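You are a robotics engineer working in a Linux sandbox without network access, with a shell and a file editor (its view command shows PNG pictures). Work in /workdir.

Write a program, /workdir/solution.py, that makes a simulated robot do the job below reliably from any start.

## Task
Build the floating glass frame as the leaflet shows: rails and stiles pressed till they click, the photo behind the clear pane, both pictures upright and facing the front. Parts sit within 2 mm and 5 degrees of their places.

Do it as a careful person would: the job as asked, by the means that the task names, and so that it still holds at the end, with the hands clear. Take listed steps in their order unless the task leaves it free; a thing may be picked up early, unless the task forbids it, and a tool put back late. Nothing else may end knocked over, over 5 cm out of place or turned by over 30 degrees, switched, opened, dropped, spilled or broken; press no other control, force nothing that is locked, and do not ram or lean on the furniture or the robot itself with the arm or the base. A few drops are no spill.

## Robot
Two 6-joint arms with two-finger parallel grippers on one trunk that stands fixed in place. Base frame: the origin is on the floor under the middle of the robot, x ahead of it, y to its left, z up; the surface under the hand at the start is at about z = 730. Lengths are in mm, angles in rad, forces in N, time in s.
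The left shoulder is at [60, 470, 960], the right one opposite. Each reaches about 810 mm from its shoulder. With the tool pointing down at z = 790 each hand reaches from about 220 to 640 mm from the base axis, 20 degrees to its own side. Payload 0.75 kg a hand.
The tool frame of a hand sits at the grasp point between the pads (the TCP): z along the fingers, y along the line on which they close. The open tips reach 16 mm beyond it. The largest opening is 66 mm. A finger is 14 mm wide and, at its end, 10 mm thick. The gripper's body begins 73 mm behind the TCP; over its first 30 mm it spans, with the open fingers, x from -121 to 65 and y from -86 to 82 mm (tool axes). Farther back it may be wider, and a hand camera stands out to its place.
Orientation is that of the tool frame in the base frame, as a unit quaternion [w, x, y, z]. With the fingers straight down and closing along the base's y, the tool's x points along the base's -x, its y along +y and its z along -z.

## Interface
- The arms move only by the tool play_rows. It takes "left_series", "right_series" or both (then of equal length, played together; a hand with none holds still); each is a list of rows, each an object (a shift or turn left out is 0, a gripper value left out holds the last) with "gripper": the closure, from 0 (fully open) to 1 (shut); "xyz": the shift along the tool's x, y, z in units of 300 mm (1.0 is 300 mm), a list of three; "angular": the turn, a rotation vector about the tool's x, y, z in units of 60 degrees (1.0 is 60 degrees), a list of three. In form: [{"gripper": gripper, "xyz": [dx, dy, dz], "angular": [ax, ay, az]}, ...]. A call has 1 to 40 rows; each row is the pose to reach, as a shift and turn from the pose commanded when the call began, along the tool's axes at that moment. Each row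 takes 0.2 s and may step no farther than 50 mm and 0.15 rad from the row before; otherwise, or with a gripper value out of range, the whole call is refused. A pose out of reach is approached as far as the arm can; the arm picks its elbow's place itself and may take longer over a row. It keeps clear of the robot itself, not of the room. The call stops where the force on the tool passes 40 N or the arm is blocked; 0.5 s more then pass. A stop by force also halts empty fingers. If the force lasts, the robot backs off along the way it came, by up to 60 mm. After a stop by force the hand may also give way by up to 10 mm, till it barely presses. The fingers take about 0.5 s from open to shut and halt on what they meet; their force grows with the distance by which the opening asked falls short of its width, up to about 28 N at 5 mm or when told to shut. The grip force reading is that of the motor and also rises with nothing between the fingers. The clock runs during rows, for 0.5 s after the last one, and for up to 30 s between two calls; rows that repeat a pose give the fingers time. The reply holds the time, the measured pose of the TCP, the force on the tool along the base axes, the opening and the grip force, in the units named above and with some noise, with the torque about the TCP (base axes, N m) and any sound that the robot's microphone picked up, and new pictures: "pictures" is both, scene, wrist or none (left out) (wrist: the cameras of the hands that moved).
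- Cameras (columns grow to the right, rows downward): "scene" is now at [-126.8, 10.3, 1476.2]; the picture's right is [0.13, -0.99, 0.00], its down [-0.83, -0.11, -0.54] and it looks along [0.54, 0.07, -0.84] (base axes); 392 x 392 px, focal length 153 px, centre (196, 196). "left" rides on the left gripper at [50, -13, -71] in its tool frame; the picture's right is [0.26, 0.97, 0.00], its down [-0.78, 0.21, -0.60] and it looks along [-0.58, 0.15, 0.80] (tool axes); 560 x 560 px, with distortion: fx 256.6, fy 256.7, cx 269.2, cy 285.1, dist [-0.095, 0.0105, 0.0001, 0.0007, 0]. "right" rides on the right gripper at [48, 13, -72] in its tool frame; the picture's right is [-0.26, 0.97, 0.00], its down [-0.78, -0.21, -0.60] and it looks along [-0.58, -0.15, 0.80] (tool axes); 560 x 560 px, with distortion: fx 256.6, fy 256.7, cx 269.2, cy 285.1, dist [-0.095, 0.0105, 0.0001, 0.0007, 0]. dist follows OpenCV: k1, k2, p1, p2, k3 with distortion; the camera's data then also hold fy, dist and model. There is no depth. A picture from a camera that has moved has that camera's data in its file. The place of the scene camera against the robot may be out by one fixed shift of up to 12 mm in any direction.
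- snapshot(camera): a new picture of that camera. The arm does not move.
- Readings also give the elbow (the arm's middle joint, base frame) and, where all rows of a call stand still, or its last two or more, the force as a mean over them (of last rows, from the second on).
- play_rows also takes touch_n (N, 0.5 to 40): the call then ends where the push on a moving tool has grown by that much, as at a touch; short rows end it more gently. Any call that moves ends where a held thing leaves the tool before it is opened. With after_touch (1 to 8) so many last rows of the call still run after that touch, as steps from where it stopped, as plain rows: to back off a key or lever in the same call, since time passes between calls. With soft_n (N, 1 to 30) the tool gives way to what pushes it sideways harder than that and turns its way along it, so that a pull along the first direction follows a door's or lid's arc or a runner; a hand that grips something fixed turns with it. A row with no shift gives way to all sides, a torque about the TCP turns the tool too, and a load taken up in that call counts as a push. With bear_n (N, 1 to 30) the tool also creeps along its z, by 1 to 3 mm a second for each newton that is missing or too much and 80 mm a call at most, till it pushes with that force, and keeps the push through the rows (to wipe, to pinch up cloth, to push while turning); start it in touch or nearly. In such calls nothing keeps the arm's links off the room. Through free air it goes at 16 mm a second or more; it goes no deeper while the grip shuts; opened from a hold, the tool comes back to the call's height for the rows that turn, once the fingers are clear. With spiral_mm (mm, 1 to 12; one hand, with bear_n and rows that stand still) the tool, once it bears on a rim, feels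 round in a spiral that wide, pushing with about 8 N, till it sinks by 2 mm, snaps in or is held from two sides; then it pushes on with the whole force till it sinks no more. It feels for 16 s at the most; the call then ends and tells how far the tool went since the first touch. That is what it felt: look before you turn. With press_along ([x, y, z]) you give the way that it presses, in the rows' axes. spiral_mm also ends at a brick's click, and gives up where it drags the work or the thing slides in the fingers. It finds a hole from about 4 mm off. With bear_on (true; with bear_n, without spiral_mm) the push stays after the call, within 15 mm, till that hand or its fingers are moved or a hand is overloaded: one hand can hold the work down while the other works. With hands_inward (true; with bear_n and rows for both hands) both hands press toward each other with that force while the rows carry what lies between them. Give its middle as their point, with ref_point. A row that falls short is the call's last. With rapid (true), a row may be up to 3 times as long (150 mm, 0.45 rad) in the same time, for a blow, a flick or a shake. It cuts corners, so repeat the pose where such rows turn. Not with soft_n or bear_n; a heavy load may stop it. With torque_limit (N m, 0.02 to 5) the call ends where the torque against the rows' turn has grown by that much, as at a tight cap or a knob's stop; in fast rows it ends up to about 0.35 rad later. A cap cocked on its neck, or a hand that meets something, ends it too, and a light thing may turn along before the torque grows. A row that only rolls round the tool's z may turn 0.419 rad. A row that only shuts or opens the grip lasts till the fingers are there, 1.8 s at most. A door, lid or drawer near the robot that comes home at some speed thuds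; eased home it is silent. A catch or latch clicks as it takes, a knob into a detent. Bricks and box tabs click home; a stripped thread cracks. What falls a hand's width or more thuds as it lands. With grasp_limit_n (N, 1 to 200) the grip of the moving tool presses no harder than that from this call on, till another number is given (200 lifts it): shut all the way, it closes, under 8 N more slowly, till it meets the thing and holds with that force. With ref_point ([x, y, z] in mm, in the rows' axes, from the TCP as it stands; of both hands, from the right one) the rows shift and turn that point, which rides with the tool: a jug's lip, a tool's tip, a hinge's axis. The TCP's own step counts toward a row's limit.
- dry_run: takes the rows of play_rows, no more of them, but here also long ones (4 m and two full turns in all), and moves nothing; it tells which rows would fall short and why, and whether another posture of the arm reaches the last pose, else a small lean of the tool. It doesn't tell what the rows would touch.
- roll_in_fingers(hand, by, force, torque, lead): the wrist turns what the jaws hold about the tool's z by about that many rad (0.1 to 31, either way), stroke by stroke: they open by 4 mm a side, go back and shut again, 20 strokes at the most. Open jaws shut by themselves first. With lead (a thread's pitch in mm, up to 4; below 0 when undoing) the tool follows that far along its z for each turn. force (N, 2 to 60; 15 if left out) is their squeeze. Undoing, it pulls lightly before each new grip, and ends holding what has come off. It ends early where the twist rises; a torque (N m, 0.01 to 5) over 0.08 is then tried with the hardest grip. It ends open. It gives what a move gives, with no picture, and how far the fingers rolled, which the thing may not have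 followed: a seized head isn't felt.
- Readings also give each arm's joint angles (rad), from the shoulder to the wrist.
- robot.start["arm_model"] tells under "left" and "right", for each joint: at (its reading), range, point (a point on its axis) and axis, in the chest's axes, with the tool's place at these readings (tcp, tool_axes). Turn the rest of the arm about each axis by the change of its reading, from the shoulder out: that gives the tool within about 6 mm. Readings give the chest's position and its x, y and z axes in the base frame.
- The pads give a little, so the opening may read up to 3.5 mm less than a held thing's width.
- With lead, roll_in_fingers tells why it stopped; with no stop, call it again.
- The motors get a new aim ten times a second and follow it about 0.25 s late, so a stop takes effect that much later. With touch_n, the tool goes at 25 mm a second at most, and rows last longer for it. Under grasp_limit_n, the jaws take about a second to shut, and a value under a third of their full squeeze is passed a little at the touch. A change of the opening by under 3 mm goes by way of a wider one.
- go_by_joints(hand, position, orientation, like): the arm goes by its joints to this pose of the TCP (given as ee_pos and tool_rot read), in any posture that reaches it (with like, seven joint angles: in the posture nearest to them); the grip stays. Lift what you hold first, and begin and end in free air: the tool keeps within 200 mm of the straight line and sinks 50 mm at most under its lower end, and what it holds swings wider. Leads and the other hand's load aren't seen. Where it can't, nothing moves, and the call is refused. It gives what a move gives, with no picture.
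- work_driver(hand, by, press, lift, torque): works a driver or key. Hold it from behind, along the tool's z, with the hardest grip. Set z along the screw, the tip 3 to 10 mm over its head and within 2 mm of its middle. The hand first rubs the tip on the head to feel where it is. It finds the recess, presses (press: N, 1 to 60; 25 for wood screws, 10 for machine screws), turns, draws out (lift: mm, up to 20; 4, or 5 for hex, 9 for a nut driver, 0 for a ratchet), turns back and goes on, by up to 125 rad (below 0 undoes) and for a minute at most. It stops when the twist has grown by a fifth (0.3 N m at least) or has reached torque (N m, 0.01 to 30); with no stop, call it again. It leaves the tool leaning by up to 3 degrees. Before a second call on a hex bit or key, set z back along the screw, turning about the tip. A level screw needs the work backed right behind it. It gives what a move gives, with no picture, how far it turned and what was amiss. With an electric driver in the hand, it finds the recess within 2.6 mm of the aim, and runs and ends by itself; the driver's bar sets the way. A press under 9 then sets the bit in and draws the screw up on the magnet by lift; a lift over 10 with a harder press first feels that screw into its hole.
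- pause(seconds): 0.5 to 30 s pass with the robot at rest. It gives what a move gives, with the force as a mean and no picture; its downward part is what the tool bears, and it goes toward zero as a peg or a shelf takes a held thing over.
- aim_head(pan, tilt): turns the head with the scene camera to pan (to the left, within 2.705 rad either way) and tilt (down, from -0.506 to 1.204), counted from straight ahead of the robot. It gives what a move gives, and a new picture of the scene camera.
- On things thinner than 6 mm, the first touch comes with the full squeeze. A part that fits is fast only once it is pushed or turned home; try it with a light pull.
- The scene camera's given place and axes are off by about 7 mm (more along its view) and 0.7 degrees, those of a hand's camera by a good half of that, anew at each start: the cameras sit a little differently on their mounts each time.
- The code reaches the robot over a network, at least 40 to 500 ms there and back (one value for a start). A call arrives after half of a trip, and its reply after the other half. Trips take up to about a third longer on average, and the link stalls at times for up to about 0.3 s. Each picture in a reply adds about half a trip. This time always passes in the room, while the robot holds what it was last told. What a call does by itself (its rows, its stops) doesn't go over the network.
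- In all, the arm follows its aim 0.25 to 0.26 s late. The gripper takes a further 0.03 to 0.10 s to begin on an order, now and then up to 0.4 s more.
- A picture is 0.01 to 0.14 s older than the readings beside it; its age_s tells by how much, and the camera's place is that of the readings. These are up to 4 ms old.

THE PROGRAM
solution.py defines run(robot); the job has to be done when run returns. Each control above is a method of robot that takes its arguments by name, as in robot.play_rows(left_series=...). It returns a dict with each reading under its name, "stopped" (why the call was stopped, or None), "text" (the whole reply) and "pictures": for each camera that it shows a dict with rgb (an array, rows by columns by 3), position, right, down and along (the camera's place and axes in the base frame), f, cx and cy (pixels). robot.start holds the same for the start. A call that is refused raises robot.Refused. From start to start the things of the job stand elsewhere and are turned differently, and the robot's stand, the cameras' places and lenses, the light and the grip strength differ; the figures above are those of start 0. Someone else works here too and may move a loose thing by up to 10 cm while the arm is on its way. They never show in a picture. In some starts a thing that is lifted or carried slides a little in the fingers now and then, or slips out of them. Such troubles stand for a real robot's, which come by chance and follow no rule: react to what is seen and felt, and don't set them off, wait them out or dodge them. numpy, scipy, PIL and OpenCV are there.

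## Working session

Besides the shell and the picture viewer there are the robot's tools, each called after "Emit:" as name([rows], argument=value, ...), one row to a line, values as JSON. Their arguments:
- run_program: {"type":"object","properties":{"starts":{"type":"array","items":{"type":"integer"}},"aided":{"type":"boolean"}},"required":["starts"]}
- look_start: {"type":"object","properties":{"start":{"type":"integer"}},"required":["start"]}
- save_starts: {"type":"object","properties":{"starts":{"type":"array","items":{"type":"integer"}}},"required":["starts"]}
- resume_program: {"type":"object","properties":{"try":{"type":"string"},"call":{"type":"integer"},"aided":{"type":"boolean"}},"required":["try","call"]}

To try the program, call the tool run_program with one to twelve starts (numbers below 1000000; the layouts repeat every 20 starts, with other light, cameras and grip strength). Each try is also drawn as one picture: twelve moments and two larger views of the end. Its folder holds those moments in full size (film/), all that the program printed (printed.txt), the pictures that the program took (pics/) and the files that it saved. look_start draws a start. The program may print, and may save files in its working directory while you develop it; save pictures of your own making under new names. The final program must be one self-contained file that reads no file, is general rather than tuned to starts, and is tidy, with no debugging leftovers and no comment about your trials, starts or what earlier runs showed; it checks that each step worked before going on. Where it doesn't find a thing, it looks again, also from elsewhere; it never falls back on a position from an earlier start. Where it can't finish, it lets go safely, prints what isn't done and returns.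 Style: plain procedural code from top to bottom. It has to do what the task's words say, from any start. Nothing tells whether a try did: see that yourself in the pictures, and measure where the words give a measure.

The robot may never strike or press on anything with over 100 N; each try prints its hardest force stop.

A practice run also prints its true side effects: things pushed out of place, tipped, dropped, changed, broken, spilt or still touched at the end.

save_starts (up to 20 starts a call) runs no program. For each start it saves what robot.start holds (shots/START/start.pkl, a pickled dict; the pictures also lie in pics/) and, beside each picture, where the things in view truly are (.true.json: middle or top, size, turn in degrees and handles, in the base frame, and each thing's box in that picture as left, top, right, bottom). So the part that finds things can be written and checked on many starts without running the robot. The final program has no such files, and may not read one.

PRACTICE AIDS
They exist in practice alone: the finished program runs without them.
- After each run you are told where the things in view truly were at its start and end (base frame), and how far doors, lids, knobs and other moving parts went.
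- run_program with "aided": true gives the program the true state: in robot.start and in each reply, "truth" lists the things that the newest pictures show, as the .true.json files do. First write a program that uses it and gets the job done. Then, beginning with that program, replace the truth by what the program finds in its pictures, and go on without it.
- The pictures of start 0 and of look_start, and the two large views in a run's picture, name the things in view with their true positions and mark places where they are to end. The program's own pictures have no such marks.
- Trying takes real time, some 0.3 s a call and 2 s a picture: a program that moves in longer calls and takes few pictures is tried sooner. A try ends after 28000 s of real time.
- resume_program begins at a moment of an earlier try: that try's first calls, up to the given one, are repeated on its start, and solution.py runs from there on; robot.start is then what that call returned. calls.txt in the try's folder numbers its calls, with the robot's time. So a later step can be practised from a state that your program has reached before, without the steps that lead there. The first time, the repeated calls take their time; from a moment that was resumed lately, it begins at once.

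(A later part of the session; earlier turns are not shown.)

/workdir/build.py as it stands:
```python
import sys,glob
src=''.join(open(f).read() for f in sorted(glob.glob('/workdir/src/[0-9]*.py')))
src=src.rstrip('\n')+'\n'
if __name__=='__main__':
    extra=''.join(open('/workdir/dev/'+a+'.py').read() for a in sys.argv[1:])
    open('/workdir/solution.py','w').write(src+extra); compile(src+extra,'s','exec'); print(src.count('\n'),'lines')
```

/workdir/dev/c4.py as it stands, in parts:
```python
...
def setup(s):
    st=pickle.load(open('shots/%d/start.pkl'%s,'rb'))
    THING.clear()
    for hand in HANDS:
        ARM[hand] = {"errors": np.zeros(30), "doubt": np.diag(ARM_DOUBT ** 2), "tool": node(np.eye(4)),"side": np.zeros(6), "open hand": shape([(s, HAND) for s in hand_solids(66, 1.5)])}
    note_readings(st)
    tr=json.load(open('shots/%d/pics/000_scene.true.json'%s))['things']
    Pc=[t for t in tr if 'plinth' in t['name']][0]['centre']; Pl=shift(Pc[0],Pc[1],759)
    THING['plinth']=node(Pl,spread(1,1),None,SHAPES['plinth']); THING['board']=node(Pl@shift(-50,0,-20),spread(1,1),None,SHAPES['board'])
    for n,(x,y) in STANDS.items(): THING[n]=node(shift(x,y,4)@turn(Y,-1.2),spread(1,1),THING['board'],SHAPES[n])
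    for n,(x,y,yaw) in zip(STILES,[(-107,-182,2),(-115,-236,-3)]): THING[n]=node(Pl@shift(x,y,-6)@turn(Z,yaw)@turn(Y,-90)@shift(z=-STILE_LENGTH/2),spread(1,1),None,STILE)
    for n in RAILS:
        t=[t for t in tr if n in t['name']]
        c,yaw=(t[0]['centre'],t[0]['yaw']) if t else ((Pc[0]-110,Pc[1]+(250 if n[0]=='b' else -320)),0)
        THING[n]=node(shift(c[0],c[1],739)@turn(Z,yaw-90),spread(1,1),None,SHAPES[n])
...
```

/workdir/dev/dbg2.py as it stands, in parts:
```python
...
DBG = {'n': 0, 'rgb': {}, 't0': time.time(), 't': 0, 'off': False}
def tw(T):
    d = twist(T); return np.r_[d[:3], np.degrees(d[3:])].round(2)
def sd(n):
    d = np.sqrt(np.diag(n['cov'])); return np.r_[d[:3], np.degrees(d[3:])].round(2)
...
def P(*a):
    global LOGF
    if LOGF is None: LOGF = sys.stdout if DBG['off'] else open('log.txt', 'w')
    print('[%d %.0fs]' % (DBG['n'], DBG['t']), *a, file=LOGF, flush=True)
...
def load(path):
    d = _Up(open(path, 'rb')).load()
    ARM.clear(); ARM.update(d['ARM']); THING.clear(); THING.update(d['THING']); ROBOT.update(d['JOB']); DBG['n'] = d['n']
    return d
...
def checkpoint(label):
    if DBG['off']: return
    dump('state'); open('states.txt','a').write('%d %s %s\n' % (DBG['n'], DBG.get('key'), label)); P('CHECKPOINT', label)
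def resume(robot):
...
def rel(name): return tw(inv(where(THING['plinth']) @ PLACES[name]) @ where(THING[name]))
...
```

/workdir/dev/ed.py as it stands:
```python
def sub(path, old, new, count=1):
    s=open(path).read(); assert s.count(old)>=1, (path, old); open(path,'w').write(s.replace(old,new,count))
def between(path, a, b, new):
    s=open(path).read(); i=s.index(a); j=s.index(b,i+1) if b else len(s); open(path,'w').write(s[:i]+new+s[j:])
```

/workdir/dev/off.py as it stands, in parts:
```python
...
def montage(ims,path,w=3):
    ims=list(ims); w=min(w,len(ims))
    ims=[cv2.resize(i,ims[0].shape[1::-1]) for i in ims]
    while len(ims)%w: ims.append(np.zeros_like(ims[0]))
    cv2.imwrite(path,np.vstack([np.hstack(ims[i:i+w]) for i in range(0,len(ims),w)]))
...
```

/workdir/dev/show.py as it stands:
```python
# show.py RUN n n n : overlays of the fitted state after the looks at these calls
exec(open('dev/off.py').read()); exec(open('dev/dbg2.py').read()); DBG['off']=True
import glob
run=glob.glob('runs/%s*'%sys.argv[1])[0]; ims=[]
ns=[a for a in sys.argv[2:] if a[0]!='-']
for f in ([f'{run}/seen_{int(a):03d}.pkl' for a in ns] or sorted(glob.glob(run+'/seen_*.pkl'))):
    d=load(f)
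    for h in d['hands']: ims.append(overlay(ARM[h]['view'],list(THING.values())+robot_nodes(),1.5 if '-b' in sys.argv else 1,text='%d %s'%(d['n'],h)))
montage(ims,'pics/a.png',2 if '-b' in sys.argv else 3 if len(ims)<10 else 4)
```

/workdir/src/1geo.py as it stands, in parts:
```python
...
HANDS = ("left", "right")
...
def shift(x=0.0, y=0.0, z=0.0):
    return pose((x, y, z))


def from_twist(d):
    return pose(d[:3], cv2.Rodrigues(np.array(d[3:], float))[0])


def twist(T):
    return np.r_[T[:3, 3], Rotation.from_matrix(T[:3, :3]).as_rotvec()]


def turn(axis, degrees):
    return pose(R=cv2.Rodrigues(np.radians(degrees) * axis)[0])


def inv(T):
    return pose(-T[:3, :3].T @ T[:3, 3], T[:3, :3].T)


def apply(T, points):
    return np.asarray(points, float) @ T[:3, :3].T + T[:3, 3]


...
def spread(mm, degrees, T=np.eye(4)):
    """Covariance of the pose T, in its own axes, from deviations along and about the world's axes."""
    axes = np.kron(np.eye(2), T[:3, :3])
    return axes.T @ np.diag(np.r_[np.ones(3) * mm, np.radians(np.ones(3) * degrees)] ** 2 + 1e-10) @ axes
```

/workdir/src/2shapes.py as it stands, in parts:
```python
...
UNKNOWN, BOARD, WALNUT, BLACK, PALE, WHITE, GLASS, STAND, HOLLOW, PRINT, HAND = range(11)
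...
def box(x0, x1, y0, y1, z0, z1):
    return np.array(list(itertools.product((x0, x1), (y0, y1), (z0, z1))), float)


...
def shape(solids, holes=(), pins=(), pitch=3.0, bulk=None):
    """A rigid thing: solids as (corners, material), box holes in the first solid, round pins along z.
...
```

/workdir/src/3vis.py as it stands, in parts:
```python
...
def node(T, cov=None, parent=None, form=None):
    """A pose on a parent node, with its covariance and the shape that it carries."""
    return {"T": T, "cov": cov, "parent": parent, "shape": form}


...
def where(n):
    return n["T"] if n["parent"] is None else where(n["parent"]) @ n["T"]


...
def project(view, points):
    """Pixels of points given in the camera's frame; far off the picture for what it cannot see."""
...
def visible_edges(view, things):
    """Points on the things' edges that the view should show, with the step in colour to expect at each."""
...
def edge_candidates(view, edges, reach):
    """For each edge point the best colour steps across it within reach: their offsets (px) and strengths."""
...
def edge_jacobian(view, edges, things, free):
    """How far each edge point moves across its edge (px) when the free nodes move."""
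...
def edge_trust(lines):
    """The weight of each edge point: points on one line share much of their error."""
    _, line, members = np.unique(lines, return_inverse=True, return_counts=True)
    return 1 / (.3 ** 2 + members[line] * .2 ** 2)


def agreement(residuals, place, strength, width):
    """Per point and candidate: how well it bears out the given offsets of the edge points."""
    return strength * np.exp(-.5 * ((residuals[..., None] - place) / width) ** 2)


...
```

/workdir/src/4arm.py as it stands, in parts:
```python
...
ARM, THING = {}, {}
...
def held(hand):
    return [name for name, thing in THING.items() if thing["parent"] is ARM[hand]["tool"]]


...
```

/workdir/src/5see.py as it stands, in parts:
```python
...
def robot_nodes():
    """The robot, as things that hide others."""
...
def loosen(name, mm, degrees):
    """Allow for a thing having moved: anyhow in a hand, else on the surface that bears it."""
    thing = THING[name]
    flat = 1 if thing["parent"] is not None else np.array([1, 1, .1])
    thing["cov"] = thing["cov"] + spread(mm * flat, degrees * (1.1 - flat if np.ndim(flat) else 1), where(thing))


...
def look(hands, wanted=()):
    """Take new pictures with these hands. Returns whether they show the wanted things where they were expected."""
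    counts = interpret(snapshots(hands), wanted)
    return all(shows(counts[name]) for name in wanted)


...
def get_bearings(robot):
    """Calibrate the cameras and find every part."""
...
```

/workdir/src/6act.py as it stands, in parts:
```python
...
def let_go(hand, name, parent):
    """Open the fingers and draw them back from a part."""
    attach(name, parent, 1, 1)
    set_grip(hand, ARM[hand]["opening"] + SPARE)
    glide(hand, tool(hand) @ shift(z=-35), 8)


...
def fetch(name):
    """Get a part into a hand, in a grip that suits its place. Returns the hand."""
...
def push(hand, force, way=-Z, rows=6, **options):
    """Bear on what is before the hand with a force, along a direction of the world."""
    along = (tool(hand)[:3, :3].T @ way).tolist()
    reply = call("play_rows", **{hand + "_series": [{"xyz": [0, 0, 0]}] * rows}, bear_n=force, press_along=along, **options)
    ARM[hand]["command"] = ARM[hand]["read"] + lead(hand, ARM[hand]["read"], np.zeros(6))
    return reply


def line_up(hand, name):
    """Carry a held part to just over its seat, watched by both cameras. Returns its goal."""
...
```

```bash
cd /workdir && python - <<'EOF'
exec(open('dev/ed.py').read())
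sub('dev/c4.py',"Pc=[t for t in tr if 'plinth' in t['name']][0]['centre'];","Pc={1:(525,0),4:(575,50),13:(575,50),6:(525,100),9:(525,100),16:(525,100),8:(475,150),10:(475,0),17:(475,0),11:(475,100),12:(475,100),14:(475,-50),15:(475,-50)}.get(s%20,(475,50));")
EOF
python dev/c4.py 4 8 14 6 2>&1 | cut -c8-200 | sed 's/PLAN //; s/  */ /g'
cat > dev/t7.py <<'EOF'
@guarded
def run(robot):
    at=resume(robot)
    if at is None:
        get_bearings(robot)
        for n,t in THING.items(): P(n, tw(inv(where(THING['plinth'])) @ where(t)), sd(t))
        checkpoint('found')
    name='bottom rail'
    if at in (None,'found'):
        hand=fetch(name); checkpoint('held')
    hand=[h for h in HANDS if held(h)][0]
    goal=line_up(hand,name); look(HANDS,[name]); P('REL',rel(name)); checkpoint('lined')
    r=push(hand,15,spiral_mm=3); P(r['text'])
    loosen(name,2,2); look(HANDS,[name]); P('REL',rel(name))
    r=push(hand,25); P(r['text'])
    loosen(name,2,2); look(HANDS,[name]); P('REL',rel(name))
    let_go(hand,name,THING['plinth'])
    look(HANDS,[name]); P('REL',rel(name)); checkpoint('rail in')
EOF
python build.py dbg2 t7
```

```text
4 [575. 50.]
bottom rail left cost 4.5 pad [ 0. 45. 17.] dir [ 0. -0.5 -0.87] camx [ 0. -0.87 0.5 ] stop [-111.92 300.03 -20. 0. 0. 12.96] 5.1s
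bottom rail left cost 0.8 pad [ 0. 0. 17.] dir [ 0. -0.5 -0.87] camx [-0. 0.87 -0.5 ] stop None 0.9s
first stile right cost 0.7 pad [ 0. 0. 24.] dir [-0.97 0. -0.26] camx [ 0.26 -0. -0.97] stop [-206.09 -126.96 -6. -74.41 -65.83 -74.41] 2.5s
first stile left cost 0.4 pad [ 0. 0. 34.] dir [-0.91 0. -0.42] camx [ 0.42 -0. -0.91] stop None 0.7s
second stile right cost 0.4 pad [ 0. 0. 34.] dir [-0.91 0. -0.42] camx [ 0.42 -0. -0.91] stop None 0.8s
 on the photo pane leads to its place
clear pane left cost 1.0 pad [ 0. 0. 141.] dir [ 0. -0.87 -0.5 ] camx [ 0. -0.5 0.87] stop None 0.8s
top rail right cost 0.0 pad [ 0. 0. 10.] dir [ 0. 0. -1.] camx [-0. -1. -0.] stop [-141.78 -114.2 -20. -0. -0. -122.9 ] 3.7s
top rail left cost 1.0 pad [ 0. 0. 10.] dir [ 0. 0.64 -0.77] camx [-0. -0.77 -0.64] stop None 0.7s
 on the backdrop leads to its place
8 [475. 150.]
bottom rail left cost 0.0 pad [ 0. 0. 17.] dir [ 0. 0. -1.] camx [-0. -1. -0.] stop None 0.9s
first stile left cost 1.8 pad [ 0. 0. 70.] dir [-0.91 0. -0.42] camx [-0.42 -0. 0.91] stop None 0.9s
second stile right cost 1.2 pad [ 0. 0. 34.] dir [-1. 0. 0.] camx [-0. 0. -1.] stop [-175.67 -230.04 -6. -74.19 -65.98 -74.19] 4.3s
second stile left cost 0.4 pad [ 0. 0. 34.] dir [-0.91 0. -0.42] camx [ 0.42 -0. -0.91] stop None 1.1s
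photo pane left cost 0.2 pad [ 0. 0. 134.] dir [ 0. -0.26 -0.97] camx [-0. 0.97 -0.26] stop None 1.5s
clear pane left cost 0.2 pad [ 0. 0. 141.] dir [ 0. 0.26 -0.97] camx [-0. -0.97 -0.26] stop None 2.4s
top rail right cost 0.0 pad [ 0. 0. 10.] dir [ 0. 0. -1.] camx [-0. 1. 0.] stop [-150.7 -121.66 -20. 0. 0. 64.67] 5.1s
top rail left cost 0.0 pad [ 0. 0. 10.] dir [ 0. 0. -1.] camx [-0. 1. 0.] stop None 1.2s
backdrop left cost 3.5 pad [ 0. 78. 190.] dir [ 0. -0.87 -0.5 ] camx [-0. 0.5 -0.87] stop None 1.0s
14 [475. -50.]
bottom rail left cost 2.8 pad [ 0. 25. 17.] dir [ 0. -0.5 -0.87] camx [ 0. -0.87 0.5 ] stop [-169.7 -6.47 -20. 0. 0. -15.46] 4.5s
bottom rail right cost 0.0 pad [ 0. 0. 17.] dir [ 0. 0. -1.] camx [-0. -1. -0.] stop None 1.1s
first stile right cost 0.4 pad [ 0. 0. 34.] dir [-0.91 0. -0.42] camx [ 0.42 -0. -0.91] stop None 1.2s
second stile right cost 0.3 pad [ 0. 0. 24.] dir [-0.91 0. -0.42] camx [ 0.42 -0. -0.91] stop None 0.9s
photo pane left cost 0.8 pad [ 0. 0. 134.] dir [ 0. -0.71 -0.71] camx [ 0. -0.71 0.71] stop None 0.9s
clear pane left cost 1.0 pad [ 0. 0. 141.] dir [ 0. -0.87 -0.5 ] camx [ 0. -0.5 0.87] stop None 1.3s
top rail right cost 3.8 pad [ 0. 45. 10.] dir [ 0. 0. -1.] camx [-0. 1. 0.] stop [-154.92 -161.01 -20. -0. -0. -124.23] 3.1s
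top rail right cost 0.4 pad [ 0. 0. 10.] dir [ 0. 0.26 -0.97] camx [-0. -0.97 -0.26] stop None 1.3s
backdrop right cost 0.5 pad [ 0. 0. 203.] dir [ 0. 0.5 -0.87] camx [-0. 0.87 0.5 ] stop None 1.1s
6 [525. 100.]
 on the bottom rail leads to its place
first stile right cost 1.8 pad [ 0. 0. 70.] dir [-0.91 0. -0.42] camx [ 0.42 -0. -0.91] stop [-92.29 50.67 -6. 36.8 -84.44 36.8 ] 2.4s
first stile left cost 0.4 pad [ 0. 0. 34.] dir [-0.91 0. -0.42] camx [ 0.42 -0. -0.91] stop None 0.8s
second stile right cost 1.0 pad [ 0. 0. 50.] dir [-0.91 0. -0.42] camx [ 0.42 -0. -0.91] stop None 0.9s
photo pane left cost 0.8 pad [ 0. 0. 134.] dir [ 0. -0.71 -0.71] camx [ 0. -0.71 0.71] stop None 0.9s
clear pane left cost 0.8 pad [ 0. 0. 141.] dir [ 0. -0.71 -0.71] camx [-0. 0.71 -0.71] stop None 1.2s
top rail right cost 0.0 pad [ 0. 0. 10.] dir [ 0. 0. -1.] camx [-0. -1. -0.] stop [-180.26 -71.42 -20. -0. -0. -171.35] 3.2s
top rail left cost 0.4 pad [ 0. 0. 10.] dir [ 0. 0.26 -0.97] camx [-0. -0.97 -0.26] stop None 0.9s
backdrop right cost 3.5 pad [ 0. -78. 190.] dir [ 0. 0.87 -0.5 ] camx [-0. 0.5 0.87] stop None 0.7s
1280 lines
```

Emit:
run_program(starts=[8,3])

```text
start 8: the program ran to its end; ended at 99 s after 29 calls; force stops 0; side effects: ff bottom is still touched; picture: runs/009_start8/film.png
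truly, at the start (base frame, mm): sunset photo pane middle [443.0, 390.0, 816.0], turned -90.0 degrees; clear cover pane middle [518.0, 450.0, 816.0], turned -90.0 degrees; backdrop picture middle [538.0, -105.0, 850.0], turned -90.0 degrees; mortised bottom rail middle [317.0, 408.0, 751.0], turned 146.0 degrees; grooved stile middle [368.0, -32.0, 753.0], turned -88.0 degrees; grooved stile middle [360.0, -86.0, 753.0], turned -93.0 degrees; nailed top rail middle [365.0, -170.0, 747.0], turned -2.0 degrees; floating frame parts board middle [425.0, 150.0, 745.0], turned -90.0 degrees; weighted plinth middle [475.0, 150.0, 749.0], turned -90.0 degrees; round foot middle [520.0, -345.0, 739.0], turned -90.0 degrees
truly, at the end (base frame, mm): sunset photo pane middle [443.0, 390.0, 816.0], turned -90.0 degrees; clear cover pane middle [518.0, 450.0, 816.0], turned -90.0 degrees; backdrop picture middle [538.0, -105.0, 850.0], turned -90.0 degrees; mortised bottom rail middle [448.0, 150.0, 795.0], turned 90.0 degrees; grooved stile middle [368.0, -32.0, 753.0], turned -88.0 degrees; grooved stile middle [360.0, -86.0, 753.0], turned -93.0 degrees; nailed top rail middle [365.0, -170.0, 747.0], turned -2.0 degrees; weighted plinth middle [475.0, 150.0, 749.0], turned -90.0 degrees; floating frame parts board middle [425.0, 150.0, 745.0], turned -90.0 degrees; floating glass frame leaflet middle [764.0, 240.0, 863.0], turned -100.0 degrees; round foot middle [520.0, -345.0, 739.0], turned -90.0 degrees
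ine 1272, in line_up
    watch(OTHER[hand], name, arm_solids(hand, postures[1]))
    ~~~~~^^^^^^^^^^^^^^^^^^^^^^^^^^^^^^^^^^^^^^^^^^^^^^^^^^
  File "solution.py", line 1236, in watch
    seats = [thing for other, thing in THING.items() if other != name and THING["plinth"] in chain(thing)]
                                                                          ^^^^^^^^^^^^^^^^^^^^^^^^^^^^^^^
ValueError: The truth value of an array with more than one element is ambiguous. Use a.any() or a.all()

start 3: the program ran to its end; ended at 94 s after 26 calls; force stops 0; side effects: none; picture: runs/009_start3/film.png
truly, at the start (base frame, mm): sunset photo pane middle [443.0, 290.0, 816.0], turned -90.0 degrees; clear cover pane middle [518.0, 350.0, 816.0], turned -90.0 degrees; backdrop picture middle [538.0, -205.0, 850.0], turned -90.0 degrees; mortised bottom rail middle [335.0, 301.0, 751.0], turned 73.0 degrees; grooved stile middle [368.0, -132.0, 753.0], turned -88.0 degrees; grooved stile middle [360.0, -186.0, 753.0], turned -93.0 degrees; nailed top rail middle [346.0, -259.0, 747.0], turned -177.0 degrees; floating frame parts board middle [425.0, 50.0, 745.0], turned -90.0 degrees; weighted plinth middle [475.0, 50.0, 749.0], turned -90.0 degrees; round foot middle [520.0, -445.0, 739.0], turned -90.0 degrees; floating glass frame leaflet middle [750.0, 6.0, 863.0], turned -80.0 degrees
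truly, at the end (base frame, mm): sunset photo pane middle [443.0, 290.0, 816.0], turned -90.0 degrees; clear cover pane middle [518.0, 350.0, 816.0], turned -90.0 degrees; backdrop picture middle [538.0, -205.0, 850.0], turned -90.0 degrees; mortised bottom rail middle [335.0, 301.0, 751.0], turned 73.0 degrees; grooved stile middle [368.0, -132.0, 753.0], turned -88.0 degrees; grooved stile middle [360.0, -186.0, 753.0], turned -93.0 degrees; nailed top rail middle [346.0, -259.0, 747.0], turned -177.0 degrees; floating frame parts board middle [425.0, 50.0, 745.0], turned -90.0 degrees; weighted plinth middle [475.0, 50.0, 749.0], turned -90.0 degrees; round foot middle [520.0, -445.0, 739.0], turned -90.0 degrees; floating glass frame leaflet middle [750.0, 6.0, 863.0], turned -80.0 degrees
Traceback (most recent call last):
  File "solution.py", line 1369, in run
    try: f(robot)
         ~^^^^^^^
  File "solution.py", line 1377, in run
    get_bearings(robot)
    ~~~~~~~~~~~~^^^^^^^
  File "solution.py", line 1042, in get_bearings
    search_board()
    ~~~~~~~~~~~~^^
  File "solution.py", line 1021, in search_board
    raise Trouble("not all rails and stiles are to be found")
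<run_path>.Trouble: not all rails and stiles are to be found
```

```bash
cd /workdir && sed 's/  */ /g' runs/009_start8/log.txt | cut -c1-190 | grep -v '^\[[0-9]* [0-9]*s\] miss' | head -90; python dev/show.py 009_start3
```

```text
[2 13s] l 13 at [386.6 341.2 984.5] F [1.0, 0.2, 1.2] op 65.9 
[3 13s] LOOK ['left'] () 1.1s plinth 306/321 board 46/47 photo 444/486 clear 200/242
[3 13s] innov l [ 0.91 -0.99 0.47 -3.44 0.4 -1.94] sd [0.55 1.03 0.98 0.19 0.19 0.15]
[3 13s] board moved [-1.38 -3.35 -0.01 -0.01 0. -0.62] at [-49.93 -0.63 -20.01 -0.01 0. -0.01] sd [0.73 0.83 0.29 0.05 0.05 0.19]
[3 13s] photo pane moved [ 0.61 0.97 0.08 -0.1 -0.29 -0.09] at [-29.6 240.34 -15.96 -0.11 -1.49 -0.1 ] sd [0.51 0.73 0.53 0.17 0.31 0.18]
[4 23s] r 15 at [ 307.1 -141.3 993.9] F [3.5, 4.2, 1.2] op 65.7 
[5 23s] LOOK ['right'] () 0.7s plinth 314/314 board 80/80 photo 138/201 clear 80/120 backdr 110/136
[5 23s] innov r [ 6.01 -5.32 -1.95 0.13 2.56 0.21] sd [0.5 1.13 0.94 0.17 0.12 0.13]
[6 32s] l 13 at [238.32 159.48 964.67] F [-0.8, 1.3, -3.2] op 65.9 
[7 32s] LOOK ['left'] () 0.4s plinth 273/301 board 21/27 top ra 100/100
[7 32s] innov l [ 2.89 -2.59 1.6 0.42 0.25 0.11] sd [0.72 0.44 0.74 0.13 0.1 0.09]
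[8 39s] l 10 at [394.74 234.24 977.27] F [-2.2, 3.0, -2.2] op 65.9 
[9 39s] LOOK ['left'] () 0.5s plinth 300/309 board 30/30 photo 301/327 clear 128/130 backdr 101/123 bottom 158/158 top ra 79/79
[9 39s] innov l [ 0.13 0.56 -1.04 0.09 0.21 0.14] sd [0.34 0.42 0.35 0.09 0.08 0.06]
[10 46s] l 12 at [248.96 367.39 987.46] F [1.9, -1.2, 0.3] op 65.9 
[11 46s] LOOK ['left'] () 0.3s plinth 319/346 board 49/52 photo 24/38 clear 106/114 backdr 3/5 bottom 165/167
[11 46s] innov l [-0.28 0.39 -0.27 -0.04 0.04 -0.05] sd [0.39 0.56 0.56 0.11 0.08 0.07]
[12 52s] l 7 at [299.87 337.54 950.45] F [-0.7, 0.5, -0.2] op 65.9 
[13 52s] LOOK ['left'] () 0.3s plinth 283/308 board 58/62 photo 576/597 clear 261/269 backdr 28/39 bottom 174/174
[13 52s] innov l [0.53 0.16 0.34 0.04 0.05 0.01] sd [0.31 0.41 0.31 0.09 0.06 0.06]
[14 59s] r 14 at [ 427.03 -118.78 989.8 ] F [-2.3, -1.8, -0.4] op 65.7 
[15 59s] LOOK ['right'] () 0.7s plinth 303/304 board 55/58 photo 160/234 clear 62/107 backdr 237/286 bottom 126/126 top ra 82/87
[15 59s] innov r [-0.8 3.37 -0.61 -0.17 -0.42 0.14] sd [0.36 0.62 0.46 0.11 0.07 0.06]
[15 59s] board moved [ 0.88 -0.9 -0.2 0.05 0.03 0.15] at [-48.73 -1.31 -20.05 0.08 0.04 0.24] sd [0.3 0.33 0.2 0.04 0.05 0.09]
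[15 59s] backdrop moved [ 4.33 3.66 -4.37 -0.39 0.06 -0.57] at [ 71.72 -252.16 -20.76 -0.3 -1.1 -0.34] sd [0.52 0.37 0.58 0.13 0.17 0.15]
[16 66s] r 8 at [ 341.15 -82.57 1003.39] F [0.8, 0.6, -0.7] op 65.7 
[17 66s] LOOK ['right'] () 0.3s plinth 316/316 board 34/35 clear 24/38 backdr 74/89 top ra 97/108
[17 66s] innov r [-0.61 0.41 0.33 -0.21 0.05 -0. ] sd [0.6 0.45 0.4 0.08 0.12 0.07]
[17 66s] plinth [0. 0. 0. 0. 0. 0.] [0.07 0.07 0.05 0.02 0.02 0.03]
[17 66s] board [-48.3 -2.12 -20.24 0.13 0.05 0.17] [0.31 0.3 0.19 0.04 0.06 0.1 ]
[17 66s] photo pane [-28.9 239.01 -15.33 0.26 -1.46 0.19] [0.51 0.53 0.62 0.26 0.26 0.28]
[17 66s] clear pane [ 45.36 298.6 -15.49 0.05 -1.03 0.17] [0.98 1.06 0.96 0.45 0.52 0.51]
[17 66s] backdrop [ 71.85 -253.11 -21.21 -0.25 -1.09 -0.41] [0.6 0.47 0.65 0.2 0.23 0.22]
[17 66s] bottom rail [-158.28 258.61 -20.51 -0.03 -0.09 56.29] [0.53 0.5 0.27 0.19 0.27 0.24]
[17 66s] top rail [-110.42 -321.13 -19.38 0.03 -0.22 -91.97] [0.26 0.38 0.34 0.28 0.29 0.15]
[17 66s] first stile [ -40.5 -179.79 -6.77 1.67 -89.96 1.4 ] [0.36 0.25 0.16 0.18 0.27 0.28]
[17 66s] second stile [ -48.4 -240.35 -6.9 -2.32 -89.99 -2.44] [0.37 0.19 0.19 0.13 0.27 0.27]
[17 66s] CHECKPOINT found
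[17 66s] PLAN bottom rail left cost 0.0 pad [ 0. 0. 17.] dir [ 0. 0. -1.] camx [-0. -1. -0.] stop None 0.7s
[18 72s] l 1 at [299.47 338.5 949.23] F [-0.1, 1.0, 0.1] op 45.8 
[19 81s] l 40 at [298.07 413.54 818.57] F [1.0, -0.5, 2.4] op 45.8 
[20 82s] l 3 at [309.66 407.33 800.23] F [-3.5, 0.9, 2.0] op 45.8 
[21 82s] LOOK ['left'] ['bottom rail'] 0.3s board 2/2 bottom 176/183
[21 82s] innov l [-0.08 -2.33 -0.63 0.35 0.24 0.05] sd [1.6 1.19 0.4 0.32 0.35 0.43]
[21 82s] bottom rail moved [-0.77 -0.04 -0. 0.01 -0.06 -0.11] at [-158.67 257.96 -20.51 0.01 -0.14 56.18] sd [1.14 1.66 0.33 0.21 0.28 0.43]
[22 84s] l 3 at [312.91 410.36 790.55] F [-0.1, 0.5, 0.0] op 45.8 
[23 86s] l 6 at [311.85 408.23 765.21] F [-0.5, 0.1, 1.2] op 45.8 
[24 86s] LOOK ['left'] ['bottom rail'] 0.3s bottom 168/175
[24 86s] innov l [-0.28 0.08 0.21 -0.12 -0.35 0.01] sd [1.26 0.89 0.31 0.25 0.22 0.33]
[24 86s] bottom rail moved [ 0.02 0.25 0. -0.09 -0.06 0.02] at [-158.87 258.11 -20.51 -0.04 -0.24 56.21] sd [0.88 1.28 0.29 0.19 0.27 0.33]
[25 88s] l 3 at [311.1 408.83 764.2 ] F [-0.4, 0.4, -2.3] op 45.8 
[26 89s] l 1 at [310.98 408.75 764.38] F [0.3, -0.5, 0.0] op 27.3 
[27 92s] l 8 at [310.04 409.49 799.19] F [1.0, -0.7, -2.1] op 27.3 
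[28 92s] LOOK ['left'] ['bottom rail'] 0.3s board 3/3 bottom 146/146
[28 92s] innov l [-0.02 -0.2 -0.07 0.07 0. 0.02] sd [1.52 0.95 0.52 0.25 0.31 0.37]
[28 92s] bottom rail moved [-0.57 0.8 -0.06 0.21 -1.19 0.21] at [-160.9 256.62 14.42 0.6 -1.42 56.53] sd [0.33 0.04 0.14 0.17 0.78 0.05]
[28 92s] CHECKPOINT held
[29 99s] l 27 at [447.79 153.65 808.32] F [-3.1, 2.2, -0.8] op 27.3 
[29 99s] Traceback (most recent call last):
 File "solution.py", line 1369, in run
 try: f(robot)
 ~^^^^^^^
 File "solution.py", line 1384, in run
 goal=line_up(hand,name); look(HANDS,[name]); P('REL',rel(name)); checkpoint('lined')
 File "solution.py", line 1272, in line_up
 watch(OTHER[hand], name, arm_solids(hand, postures[1]))
 ~~~~~^^^^^^^^^^^^^^^^^^^^^^^^^^^^^^^^^^^^^^^^^^^^^^^^^^
 File "solution.py", line 1236, in watch
 seats = [thing for other, thing in THING.items() if other != name and THING["plinth"] in chain(thing)]
 ^^^^^^^^^^^^^^^^^^^^^^^^^^^^^^^
ValueError: The truth value of an array with more than one element is ambiguous. Use a.any() or a.all()

[29 99s] END real 119 s, cpu 45 s
```

View /workdir/pics/a.png

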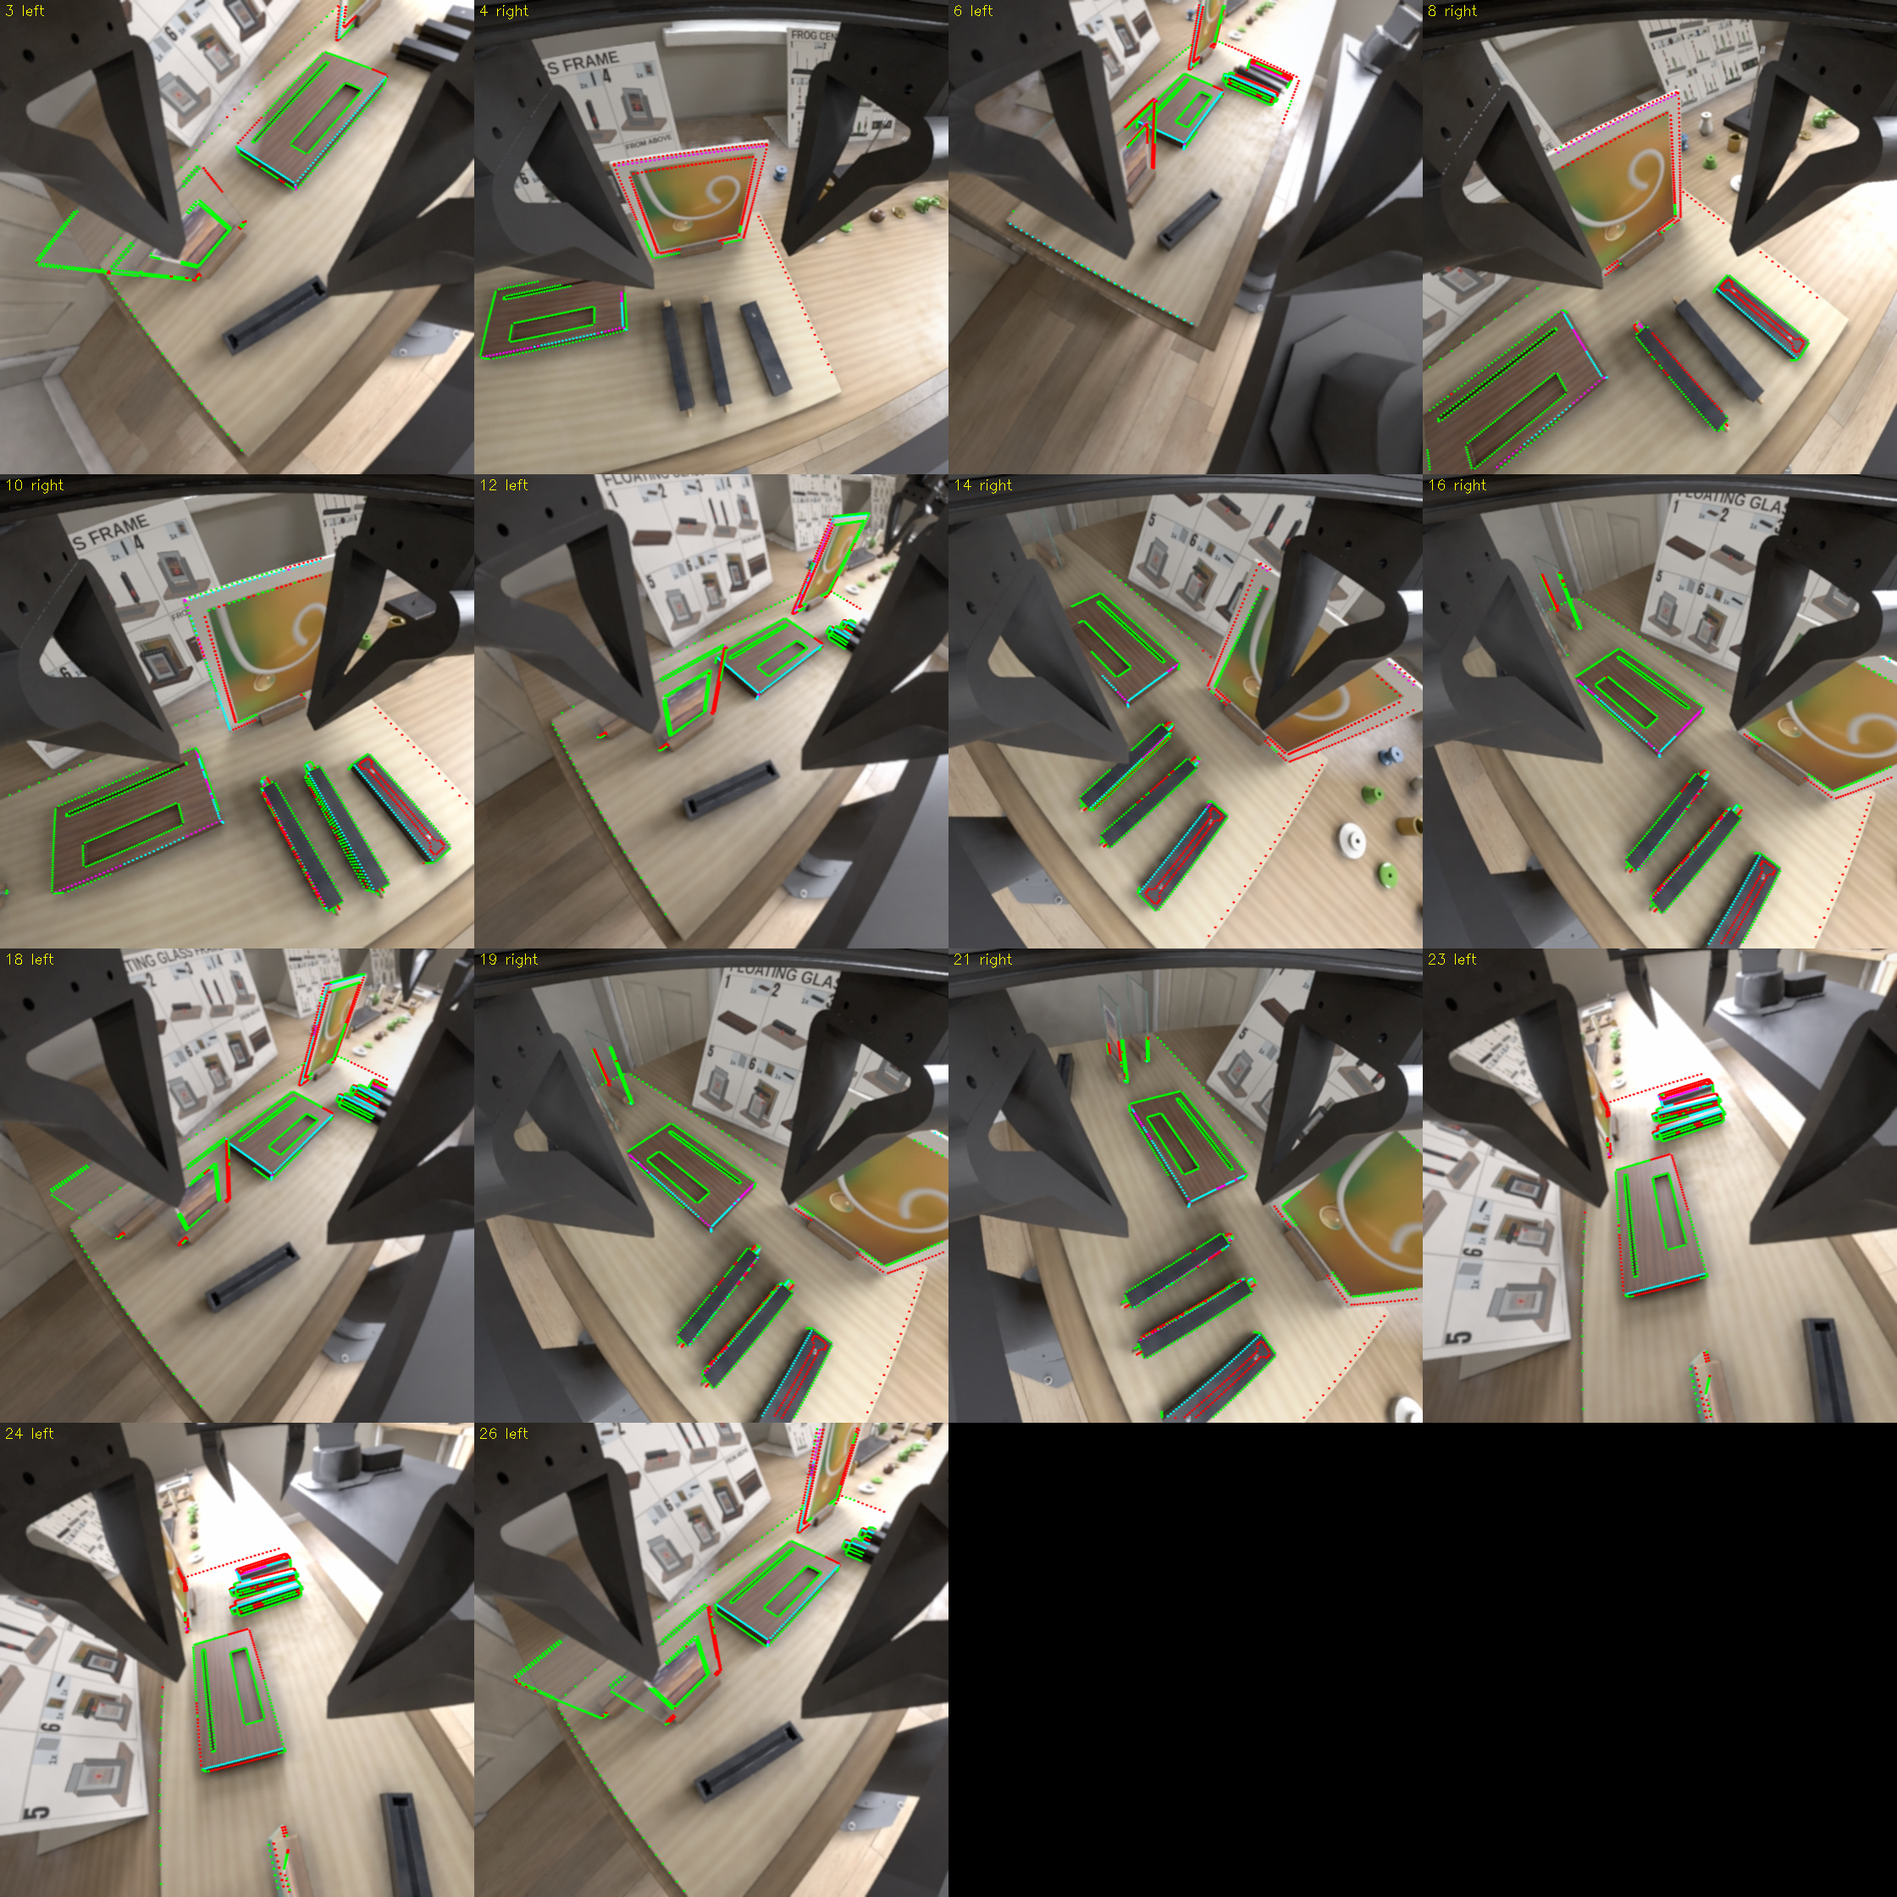

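```bash
cd /workdir && cat > dev/c5.py <<'EOF'
exec(open('dev/off.py').read()); exec(open('dev/dbg2.py').read()); DBG['off']=True
def rect(v,T,ys,zs,x=0,s=3):
    yy,zz=np.meshgrid(np.arange(ys[0],ys[1],-1/s),np.arange(zs[0],zs[1],-1/s))
    p=apply(T,np.c_[np.full(yy.size,x),yy.ravel(),zz.ravel()])
    u=project(v,apply(inv(where(v['node'])),p)).reshape(*yy.shape,2).astype(np.float32)
    im=cv2.remap(np.clip(v['image']-12,0,255).astype(np.uint8),u,None,cv2.INTER_CUBIC)[...,::-1].copy()
    for y in range(-100,101,10): cv2.line(im,(int((ys[0]-y)*s),0),(int((ys[0]-y)*s),14 if y%50 else 28),(0,0,255))
    for z in range(0,221,10): cv2.line(im,(0,int((zs[0]-z)*s)),(14 if z%50 else 28,int((zs[0]-z)*s)),(0,0,255))
    for y in (-90,90):
        for z in (0,215): cv2.drawMarker(im,(int((ys[0]-y)*s),int((zs[0]-z)*s)),(255,0,0),0,12)
    return im
if __name__=='__main__':
  ims=[]
  for f,h in [('runs/009_start3/seen_004.pkl','right'),('runs/009_start3/seen_010.pkl','right')]:
    load(f); T=where(THING['plinth'])@shift(63,-255,850.5-759)@turn(Y,-1.2)@shift(z=-107.5)
    ims.append(rect(ARM[h]['view'],T,(110,-110),(235,-20),-2.5))
  montage(ims,'pics/a.png')
EOF
python dev/c5.py
```

```text
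(no output)
```

View /workdir/pics/a.png

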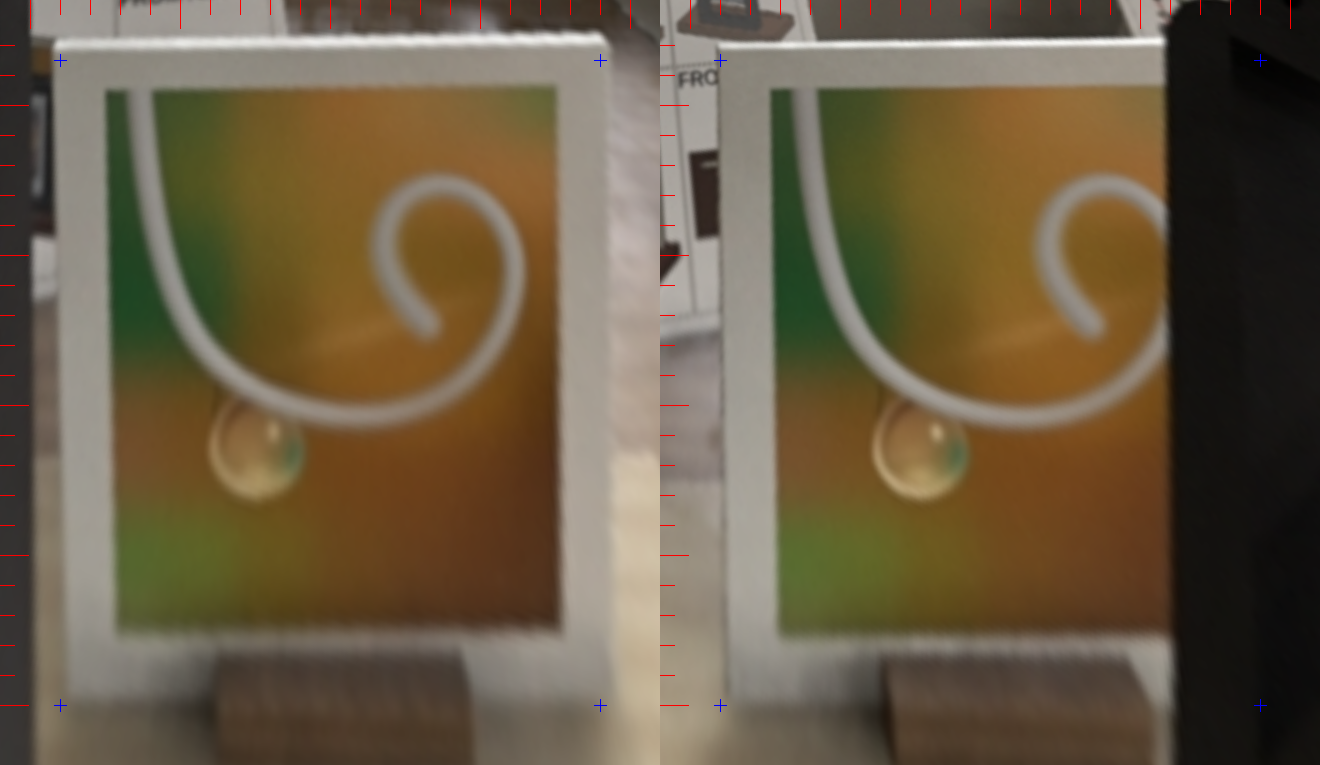

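```bash
cd /workdir && cat > dev/dims.py <<'EOF'
# generic dimension fit
exec(open('dev/off.py').read()); exec(open('dev/dbg2.py').read()); DBG['off']=True
import glob
from scipy.spatial import cKDTree
def frozen(f, skip=()):
    """views of a seen_ file with own camera nodes, and the other things, frozen"""
    d=load(f); out=[]
    others=[node(where(t),form=t['shape']) for n,t in THING.items() if n not in skip]
    rob=[node(where(t),form=t['shape']) for t in robot_nodes()]
    for h in d['hands']:
        v=dict(ARM[h]['view']); v['node']=node(where(v['node']),spread(1,.3)); out.append((v,others,rob))
    return out
def dimfit(groups, build, p, sig=2., iters=4, first=5):
    """groups: list of (list of (view, others, rob), list of part nodes (with 'key')); build(p)->dict key->shape"""
    p=np.array(p,float); p0=p.copy(); n=len(p)
    priors=[[(x,x['T'],x['cov']) for x in parts+[v['node'] for v,_,_ in vs]] for vs,parts in groups]
    for it in range(iters):
        S=build(p); Sd=[build(p+.02*e) for e in np.eye(n)]
        H=np.eye(n)/sig**2; g=H@(p0-p); keep=[]; tot=np.zeros(2); rr=[]
        for (vs,parts),pri in zip(groups,priors):
            free=[x for x,_,_ in pri]; m=6*len(free)
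            A=np.zeros((m+n,m+n)); b=np.zeros(m+n)
            for k,(x,T,c) in enumerate(pri):
                W=np.linalg.inv(c); A[6*k:6*k+6,6*k:6*k+6]=W; b[6*k:6*k+6]=W@twist(inv(x['T'])@T)
            for v,others,rob in vs:
                things=parts+others[:1]+others[1:]+rob
                for x in parts: x['shape']=S[x['key']]
                e=visible_edges(v,things); ok=(e['owner']<=len(parts))&e['signed']; e={k:a[ok] for k,a in e.items()}
                if len(e['owner'])<10: continue
                J=edge_jacobian(v,e,things,free); Jp=np.zeros((len(J),n))
                for k,s in enumerate(Sd):
                    for x in parts: x['shape']=s[x['key']]
                    e2=visible_edges(v,things)
                    dd,i=cKDTree(np.c_[e2['pixels'],e2['line']]).query(np.c_[e['pixels'],e['line']])
                    Jp[:,k]=np.where(dd<.3,np.sum((e2['pixels'][i]-e['pixels'])*e['across'],1)/.02,0)
                for x in parts: x['shape']=S[x['key']]
                pl,st=edge_candidates(v,e,first if it==0 else 3); w=(first/2 if it==0 else 1.2 if it==1 else .7)
                vo=agreement(np.zeros(len(pl)),pl,st,w); t=vo.sum(1)+1e-9; r=(vo*pl).sum(1)/t; wt=t/(t+.25)*edge_trust(e['line'])
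                J=np.c_[J,Jp]; A+=J.T@(J*wt[:,None]); b+=J.T@(wt*r)
                own=e['owner']<len(parts); tot+=[(t[own]>.2).sum(),own.sum()]; rr+=list(r[own&(t>.2)])
            Ai=np.linalg.inv(A[:m,:m]); H+=A[m:,m:]-A[m:,:m]@Ai@A[:m,m:]; g+=b[m:]-A[m:,:m]@Ai@b[:m]; keep.append((free,Ai,A[:m,m:],b[:m]))
        dp=np.linalg.solve(H,g); p+=dp
        for free,Ai,B,b in keep:
            c=Ai@(b-B@dp)
            for k,x in enumerate(free): x['T']=x['T']@from_twist(c[6*k:6*k+6])
        print(it,tot,'rms %.2f'%np.std(rr),p)
    print('sd',np.sqrt(np.diag(np.linalg.inv(H)))); return p
EOF
cat > dev/c6.py <<'EOF'
exec(open('dev/dims.py').read())
groups=[]
for run,ns in (('009_start3',(4,8,10,12,14,16,18,21)),('009_start8',(5,9,15,17))):
    vs=[x for n in ns for x in frozen('runs/%s/seen_%03d.pkl'%(run,n),['backdrop'])]
    Pl=where(THING['plinth']); T=Pl@shift(63,-255,850.5-759)@turn(Y,-1.2)@shift(z=-107.5)
    b=node(T,spread(2,1)); b['key']=0; groups.append((vs,[b]))
build=lambda p:[shape([(box(-2.5,2.5,-p[3],p[3],0,p[4]),WHITE),(box(-2.55,-2.5,-p[0],p[0],p[1],p[2]),PRINT)],pitch=5.03)]
dimfit(groups,build,[74,22,202,90,215],iters=6)
for vs,(b,) in groups: print(tw(inv(vs[0][1][0]['T'])@b['T']))
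EOF
python dev/c6.py
```

```text
0 [2673. 3083.] rms 1.02 [ 73.27  21.9  201.04  90.09 214.28]
1 [2782. 3065.] rms 0.43 [ 73.13  21.96 201.09  90.06 214.41]
2 [2740. 3071.] rms 0.30 [ 73.4   22.14 202.1   90.5  215.48]
3 [2742. 3071.] rms 0.26 [ 73.56  22.39 202.81  90.79 216.21]
4 [2755. 3087.] rms 0.25 [ 73.59  22.39 202.85  90.88 216.26]
5 [2753. 3086.] rms 0.25 [ 73.6   22.38 202.85  90.9  216.26]
sd [0.13 0.26 0.46 0.19 0.46]
[  64.26 -257.2   -12.99   -0.53   -1.33   -0.24]
[  65.99 -256.51  -15.85   -0.02   -1.45    0.03]
```

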